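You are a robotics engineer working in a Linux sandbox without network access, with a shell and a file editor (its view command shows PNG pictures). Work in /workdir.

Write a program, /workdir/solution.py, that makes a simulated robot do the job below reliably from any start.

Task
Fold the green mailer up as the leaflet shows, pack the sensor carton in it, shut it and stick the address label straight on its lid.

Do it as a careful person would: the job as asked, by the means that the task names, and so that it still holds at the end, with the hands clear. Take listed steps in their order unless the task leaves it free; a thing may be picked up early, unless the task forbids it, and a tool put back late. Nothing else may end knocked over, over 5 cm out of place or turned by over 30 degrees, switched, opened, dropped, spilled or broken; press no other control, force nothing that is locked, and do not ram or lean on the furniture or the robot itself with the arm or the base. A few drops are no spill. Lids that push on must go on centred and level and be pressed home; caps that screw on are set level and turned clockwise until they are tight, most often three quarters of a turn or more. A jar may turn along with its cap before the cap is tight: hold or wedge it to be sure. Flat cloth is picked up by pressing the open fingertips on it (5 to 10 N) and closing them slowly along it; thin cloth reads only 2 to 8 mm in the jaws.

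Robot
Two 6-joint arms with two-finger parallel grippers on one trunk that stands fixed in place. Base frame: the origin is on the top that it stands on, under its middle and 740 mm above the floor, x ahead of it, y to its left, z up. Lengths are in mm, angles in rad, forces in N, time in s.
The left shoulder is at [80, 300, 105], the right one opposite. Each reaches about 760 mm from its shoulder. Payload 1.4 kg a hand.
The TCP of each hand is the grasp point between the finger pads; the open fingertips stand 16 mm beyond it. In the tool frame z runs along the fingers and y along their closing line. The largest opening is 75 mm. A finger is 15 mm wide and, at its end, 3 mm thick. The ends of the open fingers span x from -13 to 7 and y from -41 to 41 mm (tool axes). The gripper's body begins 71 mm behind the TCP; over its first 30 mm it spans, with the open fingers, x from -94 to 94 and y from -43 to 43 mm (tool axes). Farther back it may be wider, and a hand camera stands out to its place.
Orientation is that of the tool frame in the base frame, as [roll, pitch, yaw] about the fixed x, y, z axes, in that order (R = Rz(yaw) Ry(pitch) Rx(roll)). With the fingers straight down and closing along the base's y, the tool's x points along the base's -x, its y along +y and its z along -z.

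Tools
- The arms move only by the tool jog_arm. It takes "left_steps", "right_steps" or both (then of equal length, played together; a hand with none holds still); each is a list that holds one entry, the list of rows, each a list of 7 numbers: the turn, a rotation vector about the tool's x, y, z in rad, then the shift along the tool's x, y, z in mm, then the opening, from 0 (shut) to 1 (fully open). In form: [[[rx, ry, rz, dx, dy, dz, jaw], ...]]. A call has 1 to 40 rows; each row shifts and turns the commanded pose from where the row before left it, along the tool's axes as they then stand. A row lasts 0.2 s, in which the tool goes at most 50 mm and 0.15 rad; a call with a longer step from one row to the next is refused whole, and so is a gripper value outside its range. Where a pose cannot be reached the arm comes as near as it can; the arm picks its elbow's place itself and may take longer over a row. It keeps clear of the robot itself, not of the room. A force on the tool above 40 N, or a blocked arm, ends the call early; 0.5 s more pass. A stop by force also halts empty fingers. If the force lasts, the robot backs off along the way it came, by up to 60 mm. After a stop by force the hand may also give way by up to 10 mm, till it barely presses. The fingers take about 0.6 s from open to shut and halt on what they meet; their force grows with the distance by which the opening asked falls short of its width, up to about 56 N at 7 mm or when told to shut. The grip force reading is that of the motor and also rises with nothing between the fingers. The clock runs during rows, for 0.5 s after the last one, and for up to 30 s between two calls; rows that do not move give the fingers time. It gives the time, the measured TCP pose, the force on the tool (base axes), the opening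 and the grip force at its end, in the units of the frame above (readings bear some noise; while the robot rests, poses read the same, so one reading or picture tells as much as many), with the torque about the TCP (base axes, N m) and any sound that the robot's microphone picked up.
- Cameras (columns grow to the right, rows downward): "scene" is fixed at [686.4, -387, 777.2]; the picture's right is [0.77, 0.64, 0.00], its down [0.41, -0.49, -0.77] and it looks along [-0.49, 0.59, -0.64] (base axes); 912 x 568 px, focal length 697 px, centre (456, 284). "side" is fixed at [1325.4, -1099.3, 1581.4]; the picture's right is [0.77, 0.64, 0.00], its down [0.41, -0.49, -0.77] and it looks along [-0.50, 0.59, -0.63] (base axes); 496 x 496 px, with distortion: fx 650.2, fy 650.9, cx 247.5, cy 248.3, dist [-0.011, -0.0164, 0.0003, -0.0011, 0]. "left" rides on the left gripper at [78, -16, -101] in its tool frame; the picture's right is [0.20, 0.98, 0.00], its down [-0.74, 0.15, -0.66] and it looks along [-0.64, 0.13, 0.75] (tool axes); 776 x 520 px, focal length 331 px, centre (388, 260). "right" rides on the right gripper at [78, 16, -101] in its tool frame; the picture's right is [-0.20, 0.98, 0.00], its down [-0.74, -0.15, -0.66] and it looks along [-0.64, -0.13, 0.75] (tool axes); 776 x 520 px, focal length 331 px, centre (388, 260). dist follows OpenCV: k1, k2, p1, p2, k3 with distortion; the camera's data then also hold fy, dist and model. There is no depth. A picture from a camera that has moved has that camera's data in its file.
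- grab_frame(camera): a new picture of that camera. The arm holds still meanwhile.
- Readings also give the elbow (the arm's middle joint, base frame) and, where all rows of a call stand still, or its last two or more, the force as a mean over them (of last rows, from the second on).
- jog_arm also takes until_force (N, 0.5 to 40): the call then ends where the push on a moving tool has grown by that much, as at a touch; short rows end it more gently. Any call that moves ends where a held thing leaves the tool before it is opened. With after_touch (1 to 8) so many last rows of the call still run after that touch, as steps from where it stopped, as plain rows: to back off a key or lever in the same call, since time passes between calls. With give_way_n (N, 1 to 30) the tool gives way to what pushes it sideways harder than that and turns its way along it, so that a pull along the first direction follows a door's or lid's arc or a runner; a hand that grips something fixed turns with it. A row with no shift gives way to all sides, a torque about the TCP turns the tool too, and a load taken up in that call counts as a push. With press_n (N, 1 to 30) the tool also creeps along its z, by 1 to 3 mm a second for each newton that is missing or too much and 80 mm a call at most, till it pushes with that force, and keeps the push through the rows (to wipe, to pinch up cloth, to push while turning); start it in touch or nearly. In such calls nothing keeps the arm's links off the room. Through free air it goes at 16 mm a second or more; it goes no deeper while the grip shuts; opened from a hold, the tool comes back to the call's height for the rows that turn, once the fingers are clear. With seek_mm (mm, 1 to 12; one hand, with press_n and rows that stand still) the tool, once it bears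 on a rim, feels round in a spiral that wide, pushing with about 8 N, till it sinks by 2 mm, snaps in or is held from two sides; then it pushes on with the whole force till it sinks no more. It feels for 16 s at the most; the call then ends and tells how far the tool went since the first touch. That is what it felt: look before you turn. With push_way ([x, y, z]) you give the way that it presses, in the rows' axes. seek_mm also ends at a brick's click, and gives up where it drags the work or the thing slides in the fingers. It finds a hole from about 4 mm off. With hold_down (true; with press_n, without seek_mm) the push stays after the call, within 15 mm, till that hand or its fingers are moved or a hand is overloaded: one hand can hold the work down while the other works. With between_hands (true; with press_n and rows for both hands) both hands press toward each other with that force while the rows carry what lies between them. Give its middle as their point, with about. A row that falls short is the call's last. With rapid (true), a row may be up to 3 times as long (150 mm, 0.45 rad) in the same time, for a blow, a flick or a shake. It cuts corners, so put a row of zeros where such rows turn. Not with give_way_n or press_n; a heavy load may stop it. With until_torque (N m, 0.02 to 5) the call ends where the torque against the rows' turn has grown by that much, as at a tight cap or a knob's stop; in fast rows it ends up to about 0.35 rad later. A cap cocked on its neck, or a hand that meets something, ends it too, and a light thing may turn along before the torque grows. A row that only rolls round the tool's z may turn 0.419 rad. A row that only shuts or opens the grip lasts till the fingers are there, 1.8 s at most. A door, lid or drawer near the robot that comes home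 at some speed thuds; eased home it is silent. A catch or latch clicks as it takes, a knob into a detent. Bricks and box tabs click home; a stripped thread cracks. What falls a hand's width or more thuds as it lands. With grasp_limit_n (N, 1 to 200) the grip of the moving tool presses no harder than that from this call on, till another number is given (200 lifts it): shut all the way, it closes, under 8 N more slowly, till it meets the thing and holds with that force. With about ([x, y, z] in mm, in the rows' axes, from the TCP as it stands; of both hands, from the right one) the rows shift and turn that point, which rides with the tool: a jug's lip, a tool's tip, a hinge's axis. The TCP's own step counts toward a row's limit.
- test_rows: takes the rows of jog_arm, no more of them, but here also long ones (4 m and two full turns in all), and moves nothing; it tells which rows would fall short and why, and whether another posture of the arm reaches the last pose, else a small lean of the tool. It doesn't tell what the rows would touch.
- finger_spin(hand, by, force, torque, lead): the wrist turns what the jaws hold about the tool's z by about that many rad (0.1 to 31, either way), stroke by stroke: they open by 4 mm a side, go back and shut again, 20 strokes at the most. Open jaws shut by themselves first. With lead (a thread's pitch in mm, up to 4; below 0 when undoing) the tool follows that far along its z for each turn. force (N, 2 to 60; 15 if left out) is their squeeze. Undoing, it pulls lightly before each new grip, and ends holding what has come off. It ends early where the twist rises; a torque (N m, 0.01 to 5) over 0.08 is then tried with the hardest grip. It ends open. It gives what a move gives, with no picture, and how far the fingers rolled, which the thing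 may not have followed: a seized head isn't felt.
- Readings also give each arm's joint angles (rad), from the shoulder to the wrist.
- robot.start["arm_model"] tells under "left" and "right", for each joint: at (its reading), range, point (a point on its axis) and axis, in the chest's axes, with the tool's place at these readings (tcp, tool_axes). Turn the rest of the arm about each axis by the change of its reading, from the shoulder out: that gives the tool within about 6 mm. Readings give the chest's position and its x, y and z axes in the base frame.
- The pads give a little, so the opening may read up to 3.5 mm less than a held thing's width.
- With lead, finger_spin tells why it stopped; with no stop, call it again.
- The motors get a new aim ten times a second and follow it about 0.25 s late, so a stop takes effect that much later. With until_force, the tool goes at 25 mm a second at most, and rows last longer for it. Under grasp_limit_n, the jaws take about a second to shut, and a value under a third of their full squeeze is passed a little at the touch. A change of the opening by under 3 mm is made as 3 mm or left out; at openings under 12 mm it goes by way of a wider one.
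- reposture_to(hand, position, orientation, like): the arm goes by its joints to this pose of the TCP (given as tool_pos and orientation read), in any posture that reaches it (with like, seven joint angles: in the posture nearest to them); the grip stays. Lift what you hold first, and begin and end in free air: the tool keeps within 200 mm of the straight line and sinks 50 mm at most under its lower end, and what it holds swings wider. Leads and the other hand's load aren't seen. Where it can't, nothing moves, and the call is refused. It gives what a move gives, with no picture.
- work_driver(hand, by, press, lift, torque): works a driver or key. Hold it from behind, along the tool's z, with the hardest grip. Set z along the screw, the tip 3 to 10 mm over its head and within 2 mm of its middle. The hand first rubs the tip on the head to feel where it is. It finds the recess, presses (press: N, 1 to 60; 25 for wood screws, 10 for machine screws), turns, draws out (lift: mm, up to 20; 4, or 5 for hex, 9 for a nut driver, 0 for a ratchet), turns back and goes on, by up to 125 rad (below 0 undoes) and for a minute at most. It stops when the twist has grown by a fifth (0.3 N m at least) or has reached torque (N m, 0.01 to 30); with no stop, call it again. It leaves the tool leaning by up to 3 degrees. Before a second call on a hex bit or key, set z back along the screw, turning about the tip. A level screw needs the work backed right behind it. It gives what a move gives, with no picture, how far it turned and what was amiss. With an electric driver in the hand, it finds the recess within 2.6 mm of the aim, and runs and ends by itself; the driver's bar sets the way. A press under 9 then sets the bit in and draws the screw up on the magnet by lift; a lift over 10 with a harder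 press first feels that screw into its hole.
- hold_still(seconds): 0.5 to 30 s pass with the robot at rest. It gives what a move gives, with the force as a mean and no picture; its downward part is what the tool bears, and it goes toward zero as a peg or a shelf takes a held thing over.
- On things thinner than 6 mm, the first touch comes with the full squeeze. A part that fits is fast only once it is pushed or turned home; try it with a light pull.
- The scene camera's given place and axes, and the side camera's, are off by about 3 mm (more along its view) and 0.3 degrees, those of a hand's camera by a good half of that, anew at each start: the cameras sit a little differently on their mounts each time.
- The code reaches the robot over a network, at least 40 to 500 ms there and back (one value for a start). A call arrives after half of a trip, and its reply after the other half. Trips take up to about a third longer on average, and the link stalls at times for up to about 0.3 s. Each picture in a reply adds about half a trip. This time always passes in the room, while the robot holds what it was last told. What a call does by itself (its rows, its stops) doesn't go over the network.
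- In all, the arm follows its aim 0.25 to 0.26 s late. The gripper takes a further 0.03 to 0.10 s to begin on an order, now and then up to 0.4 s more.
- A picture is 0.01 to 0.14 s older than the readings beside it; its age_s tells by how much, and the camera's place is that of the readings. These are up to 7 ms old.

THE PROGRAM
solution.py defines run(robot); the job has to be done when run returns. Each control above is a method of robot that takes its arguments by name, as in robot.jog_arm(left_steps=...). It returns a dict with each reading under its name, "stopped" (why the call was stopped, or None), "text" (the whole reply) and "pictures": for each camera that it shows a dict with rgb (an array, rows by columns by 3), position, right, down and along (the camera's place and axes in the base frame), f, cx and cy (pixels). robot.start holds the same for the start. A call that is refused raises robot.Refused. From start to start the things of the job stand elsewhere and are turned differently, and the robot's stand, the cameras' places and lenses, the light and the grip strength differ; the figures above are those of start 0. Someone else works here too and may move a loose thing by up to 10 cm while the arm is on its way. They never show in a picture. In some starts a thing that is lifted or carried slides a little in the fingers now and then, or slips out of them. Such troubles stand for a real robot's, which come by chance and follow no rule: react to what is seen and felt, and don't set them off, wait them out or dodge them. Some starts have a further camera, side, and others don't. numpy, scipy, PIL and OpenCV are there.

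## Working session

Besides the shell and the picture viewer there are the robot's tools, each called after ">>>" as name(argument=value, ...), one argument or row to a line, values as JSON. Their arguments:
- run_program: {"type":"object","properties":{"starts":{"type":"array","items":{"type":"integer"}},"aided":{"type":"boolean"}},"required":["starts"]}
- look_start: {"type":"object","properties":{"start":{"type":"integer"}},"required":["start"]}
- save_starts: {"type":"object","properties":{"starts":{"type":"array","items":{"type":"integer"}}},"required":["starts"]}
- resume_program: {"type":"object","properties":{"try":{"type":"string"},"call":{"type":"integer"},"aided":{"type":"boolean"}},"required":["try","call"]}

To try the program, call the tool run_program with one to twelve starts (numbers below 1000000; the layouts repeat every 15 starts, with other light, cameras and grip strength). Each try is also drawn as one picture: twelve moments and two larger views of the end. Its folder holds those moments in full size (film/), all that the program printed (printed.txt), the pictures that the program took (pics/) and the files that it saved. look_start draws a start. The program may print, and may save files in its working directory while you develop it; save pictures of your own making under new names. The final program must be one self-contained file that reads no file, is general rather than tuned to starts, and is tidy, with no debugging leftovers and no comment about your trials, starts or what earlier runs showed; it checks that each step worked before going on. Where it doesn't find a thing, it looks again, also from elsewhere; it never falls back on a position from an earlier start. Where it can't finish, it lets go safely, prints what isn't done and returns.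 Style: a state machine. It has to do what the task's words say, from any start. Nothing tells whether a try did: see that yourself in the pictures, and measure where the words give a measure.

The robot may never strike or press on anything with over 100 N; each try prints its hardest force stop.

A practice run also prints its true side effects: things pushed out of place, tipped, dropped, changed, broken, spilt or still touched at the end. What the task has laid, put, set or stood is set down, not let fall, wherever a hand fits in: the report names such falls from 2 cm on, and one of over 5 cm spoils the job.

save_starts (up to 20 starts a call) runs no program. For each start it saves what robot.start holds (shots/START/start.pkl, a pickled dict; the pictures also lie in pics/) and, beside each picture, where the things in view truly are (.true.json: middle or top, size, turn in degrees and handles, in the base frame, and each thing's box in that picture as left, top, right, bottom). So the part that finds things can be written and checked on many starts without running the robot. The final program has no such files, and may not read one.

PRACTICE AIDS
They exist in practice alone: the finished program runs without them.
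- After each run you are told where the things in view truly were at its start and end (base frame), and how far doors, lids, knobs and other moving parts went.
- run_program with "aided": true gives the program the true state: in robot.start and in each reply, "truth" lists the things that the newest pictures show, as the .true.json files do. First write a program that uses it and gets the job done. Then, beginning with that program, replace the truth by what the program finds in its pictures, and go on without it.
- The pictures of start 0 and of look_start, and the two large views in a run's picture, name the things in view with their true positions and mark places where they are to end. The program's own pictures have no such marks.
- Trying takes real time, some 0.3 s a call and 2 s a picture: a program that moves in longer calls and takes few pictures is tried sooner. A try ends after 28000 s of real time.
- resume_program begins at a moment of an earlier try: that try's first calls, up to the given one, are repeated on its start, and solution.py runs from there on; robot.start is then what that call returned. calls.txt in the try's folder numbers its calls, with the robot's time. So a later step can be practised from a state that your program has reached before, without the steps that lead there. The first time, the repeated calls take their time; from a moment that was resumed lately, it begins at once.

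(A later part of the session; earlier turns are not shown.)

```bash
cd /workdir; ls; ls dev src; wc -l src/*.py dev/*.py
```

```text
dev
pics
runs
shots
solution.py
src
start0
v
dev:
__pycache__
cal.pkl
cal.py
des.py
dj.py
dry.py
exp.py
flat.py
h.py
hand.py
lib.py
mont.py
prim.py
t1.py
t10.py
t11.py
t2.py
t3.py
t4.py
t5.py
t6.py
t7.py
t8.py
t9.py
tv.py
tv2.py

src:
__pycache__
a_geom.py
b_vision.py
c_motion.py
d_fold.py
   331 src/a_geom.py
   315 src/b_vision.py
   271 src/c_motion.py
   412 src/d_fold.py
    39 dev/cal.py
    16 dev/des.py
    26 dev/dj.py
    30 dev/dry.py
    26 dev/exp.py
    57 dev/flat.py
    60 dev/h.py
    16 dev/hand.py
   127 dev/lib.py
    19 dev/mont.py
    27 dev/prim.py
    12 dev/t1.py
     4 dev/t10.py
    16 dev/t11.py
    48 dev/t2.py
     8 dev/t3.py
    15 dev/t4.py
     7 dev/t5.py
    21 dev/t6.py
     8 dev/t7.py
    13 dev/t8.py
    14 dev/t9.py
    33 dev/tv.py
    16 dev/tv2.py
  1987 total
```

```bash
cd /workdir; cat src/a_geom.py
```

```text
import cv2
import numpy as np
from scipy.ndimage import map_coordinates
from scipy.spatial import ConvexHull, cKDTree
from scipy.spatial.transform import Rotation

LEFT, RIGHT = "left", "right"
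HANDS = (LEFT, RIGHT)
X, Y, Z = np.eye(3)


# ---------------------------------------------------------------- geometry

def vec(*v):
    return np.array(v, float)


def unit(v):
    return np.asarray(v, float) / np.linalg.norm(v)


def sin(degrees):
    return np.sin(np.radians(degrees))


def cos(degrees):
    return np.cos(np.radians(degrees))


def cross(a, b):
    return vec(a[1] * b[2] - a[2] * b[1], a[2] * b[0] - a[0] * b[2], a[0] * b[1] - a[1] * b[0])


def rotv(v):
    return cv2.Rodrigues(np.asarray(v, float))[0]


def logv(R):
    return Rotation.from_matrix(R).as_rotvec()


def rot(axis, degrees):
    return rotv(np.asarray(axis, float) * np.radians(degrees))


def frame(p=(0, 0, 0), R=np.eye(3), blank=np.eye(4)):
    T = blank.copy()
    T[:3, :3], T[:3, 3] = R, p
    return T


def inv(T):
    return frame(-T[:3, :3].T @ T[:3, 3], T[:3, :3].T)


def apply(T, points):
    return np.asarray(points, float) @ T[:3, :3].T + T[:3, 3]


def turn_about(point, axis, degrees):
    R = rot(axis, degrees)
    return frame(point - R @ point, R)


def blend(A, B, t):
    R = A[:3, :3] @ rotv(t * logv(A[:3, :3].T @ B[:3, :3]))
    return frame(A[:3, 3] * (1 - t) + B[:3, 3] * t, R)


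def orthonormal(M):
    u, _, vt = np.linalg.svd(M)
    return u @ vt


def attitude(along, camera_side):
    """Tool axes with the fingers pointing `along` and the camera toward `camera_side`."""
    z = unit(along)
    x = unit(camera_side - z * (z @ camera_side))
    return np.array([x, cross(z, x), z]).T


def aimed(heading, pitch, roll):
    """Tool axes with the fingers toward `heading`, `pitch` under the level; the camera is on top at roll 0."""
    return rot(Z, heading) @ rot(Y, 90 + pitch) @ rot(Z, 180 + roll)


def placed(point, R, tool_point):
    """The tool pose with axes R that puts `tool_point` (tool frame) at `point`."""
    return frame(np.asarray(point, float) - R @ np.asarray(tool_point, float), R)


def cuboid(xs, ys, zs):
    return np.array([(x, y, z) for x in xs for y in ys for z in zs], float)


# ---------------------------------------------------------------- the arms

JOINTS = [0, 1, 3, 4, 5, 6]
SERVO_STIFFNESS = vec(80, 80, 80, 10, 10, 10)  # N m / rad
TIP = vec(-3, 0, 16)                           # middle of the fingertips, tool frame
BALL = np.array([unit(p) for p in cuboid((-1, 0, 1), (-1, 0, 1), (-1, 0, 1)) if p.any()])


class Arm:
    """Kinematics of one arm, in terms of its readings."""

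    def __init__(self, start, hand):
        model, chest = start["arm_model"][hand], vec(*start["chest position"])
        self.home = np.array(model["at"])[JOINTS]
        self.limits = np.array(model["range"])[JOINTS]
        self.points = np.array(model["point"])[JOINTS] + chest
        self.axes = np.array([unit(a) for a in np.array(model["axis"])[JOINTS]])
        self.tool = frame(model["tcp"] + chest, orthonormal(np.array(model["tool_axes"]).T))
        self.camera_y = -18 if hand == LEFT else 18
        self.parts = {}
        self.limits[1, 0] = -0.9    # the upper arm doesn't lean far back
        self.limits[2] = 0.35, 2.8  # the elbow is neither straight nor folded onto the arm
        wrist = self.points[5] + self.axes[5] * ((self.points[4] - self.points[5]) @ self.axes[5])
        self.wrist = apply(inv(self.tool), wrist)
        self.radial, self.across = np.cross(self.axes[1], Z), np.cross(self.axes[5], self.axes[4])
        self.plane = [self.flat(point) for point in (*self.points[1:4], wrist)]

    def chain(self, q):
        """The tool pose, and a point on and the direction of each joint's axis."""
        T, points, axes = np.eye(4), [], []
        for p, a, d in zip(self.points, self.axes, q - self.home):
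            points.append(apply(T, p))
            axes.append(T[:3, :3] @ a)
            R = rotv(a * d)
            T = T @ frame(p - R @ p, R)
        return T @ self.tool, np.array(points), np.array(axes)

    def pose(self, q):
        return self.chain(q)[0]

    def jacobian(self, q):
        T, points, axes = self.chain(q)
        return T, np.vstack([np.cross(axes, T[:3, 3] - points).T, axes.T])

    def flat(self, point):
        """A place in the arm's plane at its home readings, as reach + 1j * height."""
        return (point - self.points[0]) @ self.radial + 1j * point[2]

    def solve(self, T):
        """The joint angles for pose T, stops aside; None if it is too far."""
        wrist = apply(T, self.wrist) - self.points[0]
        swing = np.angle((wrist[0] + 1j * wrist[1]) / (self.radial[0] + 1j * self.radial[1]))
        R = rotv(-swing * Z) @ T[:3, :3] @ self.tool[:3, :3].T
        now, home = R @ self.axes[5], self.axes[5]
        yaw = np.arcsin(home @ self.axes[1]) - np.arcsin(np.clip(now @ self.axes[1], -1, 1))
        yaw *= np.sign(self.across @ self.axes[1])
        pitch = -np.angle((now @ self.radial + 1j * now[2]) / (home @ self.radial + 1j * home[2]))
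        shoulder, elbow, knuckle, rest = self.plane
        goal = (np.hypot(*wrist[:2]) + 1j * (wrist[2] + self.points[0][2])
                - (rest - knuckle) * np.exp(-1j * pitch) - shoulder)
        upper, fore = elbow - shoulder, knuckle - elbow
        cosine = (abs(goal) ** 2 + abs(upper) ** 2 - abs(fore) ** 2) / (2 * abs(goal) * abs(upper))
        if abs(cosine) > 1:
            return None
        raised = goal / abs(goal) * abs(upper) * np.exp(1j * np.arccos(cosine))
        first, second = -np.angle(raised / upper), -np.angle((goal - raised) / fore)
        rolled = (rotv(pitch * self.axes[1]) @ rotv(yaw * self.axes[4])).T @ R @ self.axes[4]
        roll = np.arctan2(rolled @ self.across, rolled @ self.axes[4])
        turns = vec(swing * self.axes[0][2], first, second - first, pitch - second, yaw, roll)
        middle = self.limits.mean(1)
        return middle + (self.home + turns - middle + np.pi) % (2 * np.pi) - np.pi

    def margin(self, q):
        """The least distance of the joints from their stops."""
        return -np.inf if q is None else np.minimum(q - self.limits[:, 0], self.limits[:, 1] - q).min()

    def weight_torques(self, q):
        """Rough torques (N m) that the arm's own weight puts on its joints."""
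        T, P, axes = self.chain(q)
        places = np.array([(P[1] + P[2]) / 2, (P[2] + P[3]) / 2, P[3], P[4], P[5], apply(T, (-44, 0, -90))])
        masses, borne_by = vec(1.4, 1.0, 0.4, 0.4, 0.4, 0.7), vec(1, 2, 3, 3, 4, 5)
        borne = masses * (borne_by >= np.arange(6)[:, None])
        levers = borne @ places - borne.sum(1)[:, None] * P
        return 9.8e-3 * (levers[:, 0] * axes[:, 1] - levers[:, 1] * axes[:, 0])

    def hand_parts(self, gap):
        """The convex bodies (tool frame) that cover the two fingers, the rail, the motor and the camera."""
        gap = round(gap)
        if gap not in self.parts:
            tip = np.array([(4, 0, 16), (-9, 0, 16), (4, 3, 16), (-9, 3, 16), (5, 0, -17), (-40, 0, -17),
                            (5, 8, -17), (-40, 8, -17)], float) + (0, gap / 2, 0)
            root = np.array([(5, 0, -17), (-40, 0, -17), (5, 8, -17), (-40, 8, -17), (5, -2, -52), (5, 27, -42),
                             (-108, -2, -52), (-108, 34, -44)], float) + (0, gap / 2, 0)
            half, mirror = max(56, gap / 2 + 45), (1, -1, 1)
            self.parts[gap] = [Body(points) for points in (
                tip, tip * mirror, root, root * mirror, cuboid((-100, 5), (-half, half), (-82, -50)),
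                cuboid((-76, -16), (-30, 30), (-215, -82)), cuboid((-16, 80), (-24, 24), (-124, -108)),
                BALL * 22 + (86, self.camera_y, -111))]
        return self.parts[gap]

    def links(self, joint_points):
        """The foot and the links as capsules: two ends and a radius each."""
        P = joint_points
        return [(P[0] * (1, 1, 0) + 30 * Z, P[1], 52), (P[1], P[2], 48), (P[2], P[3], 68), (P[3], P[5], 48)]


class Body:
    """A convex body."""

    def __init__(self, points):
        hull = ConvexHull(points)
        self.corners, self.planes = points[hull.vertices], np.unique(hull.equations.round(4), axis=0)
        pairs = self.corners[:, None], self.corners[None]
        spots = np.vstack([(pairs[0] * t + pairs[1] * (1 - t)).reshape(-1, 3) for t in (0, 0.2, 0.4)])
        self.cloud = np.vstack([self.corners, spots[np.unique((spots / 16).round(), axis=0, return_index=True)[1]]])

    def distance(self, points):
        return (points @ self.planes[:, :3].T + self.planes[:, 3]).max(1).min()


def capsule_distance(points, a, b, radius):
    along = np.clip((points - a) @ (b - a) / ((b - a) @ (b - a)), 0, 1)
    return np.linalg.norm(points - a - along[:, None] * (b - a), axis=1).min() - radius


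# ---------------------------------------------------------------- the mailer
# Mailer frame: origin on the table under the middle of the base, x toward the front wall, z up.
# Sides are named by the sign of y.

CARD = 3.0
HALF_DEPTH, HALF_WIDTH = 56.5, 88.0
WALL = 58.0
SIDES = (1, -1)


class Panel:
    """One stiff panel of the blank; it folds upward about its crease."""

    def __init__(self, parent, crease, outward, corners, cut):
        self.parent = parent
        self.crease = vec(*crease, CARD / 2)
        self.outward = vec(*outward, 0)
        self.axis = np.cross(self.outward, Z)
        self.corners = np.array(corners, float)
        self.length = ((self.corners - crease) @ outward).max()
        self.stiffness = 0.031 * np.ptp(self.corners @ self.axis[:2])  # N mm / degree
        middle = self.corners.mean(0)
        self.spots, self.normals = np.zeros((0, 3)), np.zeros((0, 3))
        for line in cut:
            line = np.array(line, float)
            for a, b in zip(line, line[1:]):
                count = int(np.linalg.norm(b - a) / 4)
                along = unit(b - a)
                normal = vec(along[1], -along[0], 0)
                normal *= np.sign(normal[:2] @ (a - middle))
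                spots = a + (b - a) * ((np.arange(count) + 0.5) / max(count, 1))[:, None]
                self.spots = np.vstack([self.spots, np.c_[spots, np.zeros(count)]])
                self.normals = np.vstack([self.normals, np.tile(normal, (count, 1))])
        hull = cv2.convexHull(self.corners.astype(np.float32))[:, 0].astype(float)
        edges = np.roll(hull, -1, 0) - hull
        inward = np.c_[-edges[:, 1], edges[:, 0]] / np.linalg.norm(edges, axis=1)[:, None]
        self.fence = inward, (inward * hull).sum(1)
        low, high = hull.min(0), hull.max(0)
        grid = cuboid(np.arange(low[0], high[0], 12), np.arange(low[1], high[1], 12), [0])[:, :2]
        rim = [a + e * t for a, e in zip(hull, edges) for t in np.arange(0, 1, 7 / np.linalg.norm(e))]
        cloud = np.vstack([grid[self.depth_inside(grid) > 4], rim])
        self.cloud = np.c_[cloud, np.full(len(cloud), CARD / 2)]

    def depth_inside(self, xy):
        return (xy @ self.fence[0].T - self.fence[1]).min(-1)


def make_panels():
    def both(half):
        return half + [(u, -v) for u, v in half[::-1]]

    def each(*lines):
        return [[(u, s * v) for u, v in line] for line in lines for s in SIDES]

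    tuck = [(-225, 73.3), (-258, 72.6), (-267.4, 69.2), (-273.2, 63), (-276.5, 55)]
    panels = {
        "base": Panel(None, (0, 0), (1, 0), both([(-56.5, 88), (56.5, 88)]),
                      each([(19, 80.0), (41, 80.0)], [(-19, 80.0), (-41, 80.0)])),
        "front": Panel("base", (56.5, 0), (1, 0), both([(56.5, 85), (114.5, 85)]),
                       each([(114.5, 12), (114.5, 84)])),
        "back": Panel("base", (-56.5, 0), (-1, 0), both([(-56.5, 85), (-115, 85)]), []),
        "lid": Panel("back", (-115, 0), (-1, 0), both([(-115, 77), (-225, 77)]), []),
        "tuck": Panel("lid", (-225, 0), (-1, 0), both(tuck), [both(tuck)]),
    }
    for s in SIDES:
        def side(points):
            return [(u, s * v) for u, v in points]

        for wall, f in (("front", 1), ("back", -1)):
            ear = side([(f * u, v) for u, v in
                        [(112.5, 85), (111, 113), (97, 138), (63.5, 138), (60.5, 135), (60, 85)]])
            panels[wall + " ear", s] = Panel(wall, (0, s * 85), (0, s), ear, [ear])
        outer = side([(58.2, 88), (58.2, 146.4), (-58.2, 146.4), (-58.2, 88)])
        panels["outer", s] = Panel("base", (0, s * 88), (0, s), outer, [outer[:2], outer[2:]])
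        panels["top", s] = Panel(("outer", s), (0, s * 146.4), (0, s),
                                 side([(54, 146.4), (54, 153), (-54, 153), (-54, 146.4)]), [])
        inner = side([(54, 153), (51.1, 209.6), (-51.1, 209.6), (-54, 153)])
        panels["inner", s] = Panel(("top", s), (0, s * 153), (0, s), inner,
                                   [side([(54, 153), (51.1, 209.6), (41, 209.6)]), side([(19, 209.6), (-19, 209.6)]),
                                    side([(-41, 209.6), (-51.1, 209.6), (-54, 153)])])
        wing = side([(-218.3, 77), (-201.3, 126.7), (-164, 126.7), (-155, 121.5), (-142.6, 113), (-128.8, 101),
                     (-118.6, 85.3), (-117, 77)])
        panels["wing", s] = Panel("lid", (0, s * 77), (0, s), wing, [wing[:-1]])
    return panels


PANELS = make_panels()
CREASES = list(PANELS)[1:]


def panel_frames(base, angles):
    """For each panel the motion that takes it from the flat blank to where it is."""
    frames = {"base": base}
    for name in CREASES:
        panel = PANELS[name]
        frames[name] = frames[panel.parent] @ turn_about(panel.crease, panel.axis, angles[name])
    return frames


def panels_hit(frames, eye, points):
    """For each panel, how far along the rays from `eye` (1 = at `points`) it is met; inf for a miss."""
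    hits = {}
    for name, T in frames.items():
        back = inv(T)
        start, ends = apply(back, eye), apply(back, points)
        face = CARD if start[2] > CARD / 2 else 0.0
        rays = ends - start
        t = (face - start[2]) / np.where(np.abs(rays[:, 2]) < 1e-9, 1e-9, rays[:, 2])
        inside = PANELS[name].depth_inside(start[:2] + rays[:, :2] * t[:, None]) > 0
        hits[name] = np.where(inside & (t > 0), t, np.inf)
    return hits
```

```bash
cd /workdir; cat src/c_motion.py
```

```text
from b_vision import *
from itertools import islice, product


# ---------------------------------------------------------------- moving

class Failed(Exception):
    """A step did not work."""


class Step:
    """A true pose of the tool, its opening, and what it is to exert there (N at `point`, N mm).

    For planning it also tells how the mailer and the other arm will then stand and which panels may be touched.
    """

    def __init__(self, pose, gap=0.0, force=(0, 0, 0), point=TIP, torque=(0, 0, 0), frames=None, touch=(), other=None):
        self.pose, self.gap, self.frames, self.touch, self.other = pose, gap, frames, touch, other
        self.force, self.point, self.torque = force, point, torque

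    def wrench(self):
        return np.r_[self.force, cross(self.pose[:3, :3] @ self.point, self.force) + self.torque]


class Obstacles:
    """What one arm has to keep clear of."""

    def __init__(self, cell, hand, frames=None, other=None, skip=()):
        self.cell, self.hand, self.arm = cell, hand, cell.arms[hand]
        frames = cell.tracker.frames() if frames is None else frames
        clouds = [apply(frames[name], panel.cloud) for name, panel in PANELS.items() if name not in skip]
        clouds += [cloud for name, cloud in cell.things.items() if name not in skip]
        self.cloud = np.vstack(clouds)
        name = opposite(hand)
        q, gap = other or (cell.parking[name], 0)
        tool, points, _ = cell.tracker.true_chain(name, q)
        self.capsules = MAST + cell.arms[name].links(points)
        self.other_hand = apply(tool, np.vstack([part.cloud for part in cell.arms[name].hand_parts(gap)]))

    def over_table(self, points):
        return np.maximum(points[..., 2], points[..., 0] - self.cell.table_edge - 5).min()

    def clearances(self, q, gap):
        """Room (mm) of the fingertips to the things, of the rest of the arm to them, and to the robot."""
        tool, points, axes = self.cell.tracker.true_chain(self.hand, q)
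        parts, links = self.arm.hand_parts(gap), self.arm.links(points)
        local = apply(inv(tool), self.cloud)
        local = np.vstack([local[np.abs(local + 90 * Z).max(1) < 170], 999 * Z])
        rooms = [min(part.distance(local) - CARD / 2, self.over_table(apply(tool, part.cloud))) for part in parts]
        rooms += [min(capsule_distance(self.cloud, *link), self.over_table(link[1]) - link[2]) for link in links[1:]]
        corners = apply(tool, np.vstack([part.corners for part in parts[2:]]))
        spine = np.vstack([a + (b - a) * np.linspace(0, 1, 7)[:, None] for a, b, _ in links[2:]])
        local = apply(inv(tool), self.other_hand)
        robot = [part.distance(local) for part in parts]
        robot += [capsule_distance(self.other_hand, *link) for link in links[2:]]
        robot += [capsule_distance(corners, *capsule) for capsule in self.capsules + links[:2]]
        robot += [capsule_distance(spine, *capsule) - 50 for capsule in self.capsules]
        robot.append((points[5] - points[0]) @ cross(axes[1], Z) - 60)
        return min(rooms[:2]), min(rooms[2:]), min(robot)

    def room(self, q, gap):
        tips, rest, robot = self.clearances(q, gap)
        return min(tips, rest, robot - 5)

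    def route(self, start, goal, gap, wanted=18.0):
        """Joint waypoints from start to goal that keep clear, by growing a tree from each end."""
        reach = vec(400, 400, 350, 220, 220, 110)
        ends = [(q, min(wanted, self.room(q, gap) - 1)) for q in (start, goal)]

        def length(a, b):
            return np.linalg.norm((a - b) * reach, axis=-1)

        def clear_up_to(a, b):
            last, count = a, int(length(a, b) / 14) + 1
            for q in a + (b - a) * (np.arange(1, count + 1) / count)[:, None]:
                need = min([wanted] + [least + 0.12 * length(q, end) for end, least in ends])
                if self.room(q, gap) < need:
                    return last, False
                last = q
            return b, True

        def shortened(way):
            result, at = [], 0
            while at < len(way) - 1:
                at = next((i for i in range(len(way) - 1, at + 1, -1) if clear_up_to(way[at], way[i])[1]), at + 1)
                result.append(way[at])
            return result

        def drawn_back(q):
            pose = self.arm.pose(q)
            shifts = [-pose[:3, 2] * 45, 45 * Z, 80 * Z - pose[:3, 2] * 40, -pose[:3, 2] * 110]
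            ends = [self.arm.solve(frame(shift) @ pose) for shift in shifts]
            return [[q]] + [[q, end] for end in ends if self.arm.margin(end) > 0.03 and clear_up_to(q, end)[1]]

        if clear_up_to(start, goal)[1]:
            return [goal]
        trees = [drawn_back(start), drawn_back(goal)]
        for first, second in sorted(product(*trees), key=lambda pair: len(pair[0] + pair[1])):
            if clear_up_to(first[-1], second[-1])[1]:
                return shortened(first + second[::-1])
        random = np.random.default_rng(0)
        low, high = (self.arm.limits + (0.08, -0.08)).T
        for attempt in range(250):
            centre = start + (goal - start) * random.random()
            aim = np.clip(centre + random.standard_normal(6) * (50 + attempt) / reach, low, high)
            ways = []
            for tree in trees if attempt % 2 else trees[::-1]:
                way = tree[length(np.array([way[-1] for way in tree]), aim).argmin()]
                aim, arrived = clear_up_to(way[-1], aim)
                if aim is way[-1]:
                    break
                tree.append(way + [aim])
                ways.append(tree[-1])
            if len(ways) == 2 and arrived:
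                first, second = ways if attempt % 2 else ways[::-1]
                return shortened(first + second[-2::-1])
        if wanted > 5:
            return self.route(start, goal, gap, wanted / 2.2)
        raise Failed("found no free way for the %s arm" % self.hand)


def opposite(hand):
    return RIGHT if hand == LEFT else LEFT


PARKING = {hand: frame((290, y, 160), attitude(vec(0.3, 0, -1), vec(-1, y / 400, 0)))
           for hand, y in ((LEFT, 410), (RIGHT, -410))}


class Cell:
    """The robot, moved by true poses, and what is known of the things around it."""

    def __init__(self, robot):
        self.robot, self.readings = robot, robot.start
        self.arms = {hand: Arm(robot.start, hand) for hand in HANDS}
        self.tracker = Tracker(self.arms)
        self.aim = {hand: read_pose(robot.start, hand) for hand in HANDS}
        self.opening = {hand: self.gap(hand) for hand in HANDS}
        self.things, self.table_edge = {}, np.inf
        self.parking = {hand: self.arms[hand].solve(PARKING[hand]) for hand in HANDS}

    def joints(self, hand):
        return read_joints(self.readings, hand)

    def pose(self, hand):
        return self.tracker.true_pose(self.readings, hand)

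    def gap(self, hand):
        return self.readings[hand + "_finger_gap"]

    def view(self, camera):
        view = View(camera, self.robot.grab_frame(camera=camera)["pictures"][camera], self.readings)
        self.tracker.locate(view)
        return view

    def where(self, hand):
        return self.joints(hand), self.gap(hand)

    def planned_joints(self, hand, step):
        q = self.arms[hand].solve(step.pose)
        return None if q is None else q - self.tracker[hand, "zero"]

    def rate(self, hand, steps, floor=0.0):
        """The least room (about mm) that these steps leave, to things, to the robot and to the joints' stops."""
        checked, worst = [], np.inf
        for step in steps:
            q = self.planned_joints(hand, step)
            worst = min(worst, np.degrees(self.arms[hand].margin(q)) - 3)
            if worst < floor:
                return -np.inf
            checked.append((q, step))
        for q, step in checked[::-2] + checked[-2::-2]:
            tips, rest, robot = Obstacles(self, hand, step.frames, step.other, step.touch).clearances(q, step.gap)
            worst = min(worst, rest + 2, robot - 5)
            if worst < floor:
                return -np.inf
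        return worst

    def ranked(self, steps_of, options, count=1, ample=14.0):
        """The best few of options (bonus, hand, details), by the room that `steps_of(*details)` leave plus bonus."""
        found = []
        for bonus, hand, details in sorted(options, key=lambda option: -option[0]):
            bar = found[-1][0] if len(found) == count else -np.inf
            if ample + bonus > bar:
                score = bonus + min(ample, self.rate(hand, steps_of(*details), max(0.0, bar - bonus)))
                if score > bar:
                    found = sorted(found + [(score, hand, details)], key=lambda plan: -plan[0])[:count]
        return found

    def choose(self, what, steps_of, options):
        for _, hand, details in self.ranked(steps_of, options):
            return hand, details
        raise Failed("found no room to " + what)

    def aims(self, hand, steps):
        """The poses to command for these steps: soft joints need a lead to exert a force."""
        arm, result = self.arms[hand], []
        for step in steps:
            q = self.tracker.joints_for(hand, step.pose)
            if q is None:
                raise Failed("the %s arm can't reach a pose" % hand)
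            lead = arm.jacobian(q)[1].T @ step.wrench() / 1000 / SERVO_STIFFNESS
            result.append((arm.pose(np.clip(q + lead, *(arm.limits + (0.01, -0.01)).T)), step.gap))
        return result

    def play(self, aims, pace, turn=0.14, **options):
        """Run through the aims of one hand or both, by at most `pace` mm a row. False if it was stopped."""
        rows, last = {hand: [] for hand in aims}, {hand: (self.aim[hand], self.opening[hand]) for hand in aims}
        for index in range(max(map(len, aims.values()))):
            goals = {hand: way[min(index, len(way) - 1)] for hand, way in aims.items()}
            moves = [inv(last[hand][0]) @ goal[0] for hand, goal in goals.items()]
            count = int(max(max(np.linalg.norm(M[:3, 3]) / pace, np.linalg.norm(logv(M[:3, :3])) / turn)
                            for M in moves)) + 1
            for hand, (pose, gap) in goals.items():
                before = last[hand][1] if min(last[hand][1], gap) > 12 else gap
                rows[hand] += [(blend(last[hand][0], pose, t), before * (1 - t) + gap * t)
                               for t in np.arange(1, count + 1) / count]
            last = goals
        for first in range(0, len(rows[hand]), 40):
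            call = {}
            for hand in aims:
                call[hand + "_steps"] = [[]]
                for pose, gap in rows[hand][first:first + 40]:
                    move = inv(self.aim[hand]) @ pose
                    row = np.r_[logv(move[:3, :3]), move[:3, 3], np.clip(gap / 75, 0, 1)]
                    call[hand + "_steps"][0].append(row.tolist())
                    self.aim[hand], self.opening[hand] = pose, gap
            self.readings = self.robot.jog_arm(**call, **options)
            if self.readings["stopped"]:
                for hand in aims:
                    self.aim[hand] = read_pose(self.readings, hand)
                return False
        return True

    def move(self, hand, steps, pace=15, **options):
        return self.play({hand: self.aims(hand, steps)}, pace, **options)

    def trim(self, hand, step, axes=np.eye(3), times=2):
        """Correct the command by what the fingertips still miss of a step, along the given axes."""
        for _ in range(times):
            miss = axes.T @ axes @ (apply(step.pose, TIP) - apply(self.pose(hand), TIP))
            if np.linalg.norm(miss) < 1.2:
                break
            miss *= min(1, 15 / np.linalg.norm(miss))
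            self.play({hand: [(frame(miss) @ self.aim[hand], self.opening[hand])]}, 10)

    def set_gap(self, hand, gap, **options):
        self.opening[hand] = gap
        return self.play({hand: [(self.aim[hand], gap)]}, 1, **options)

    def travel(self, hand, pose, gap=0.0):
        """Go through free air to a pose."""
        arm, start = self.arms[hand], self.joints(hand)
        goal = self.tracker.joints_for(hand, pose)
        if goal is None:
            raise Failed("the %s arm can't reach a pose" % hand)
        obstacles = Obstacles(self, hand, other=self.where(opposite(hand)))
        way = [start] + obstacles.route(start, goal, max(gap, self.gap(hand)))
        aims = []
        for a, b in zip(way, way[1:]):
            count = int(np.abs((b - a) * (1.2, 1.2, 1, 1, 1, 1)).max() / 0.11) + 1
            aims += [(arm.pose(a + (b - a) * t), gap) for t in np.arange(1, count + 1) / count]
        if not self.play({hand: aims}, 48, 0.148):
            raise Failed("the %s arm met something on its way" % hand)

    def park(self, hand):
        if np.abs(self.joints(hand) - self.parking[hand]).max() > 0.15:
            self.travel(hand, PARKING[hand])

    def wait(self, seconds):
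        self.readings = self.robot.hold_still(seconds=seconds)
```

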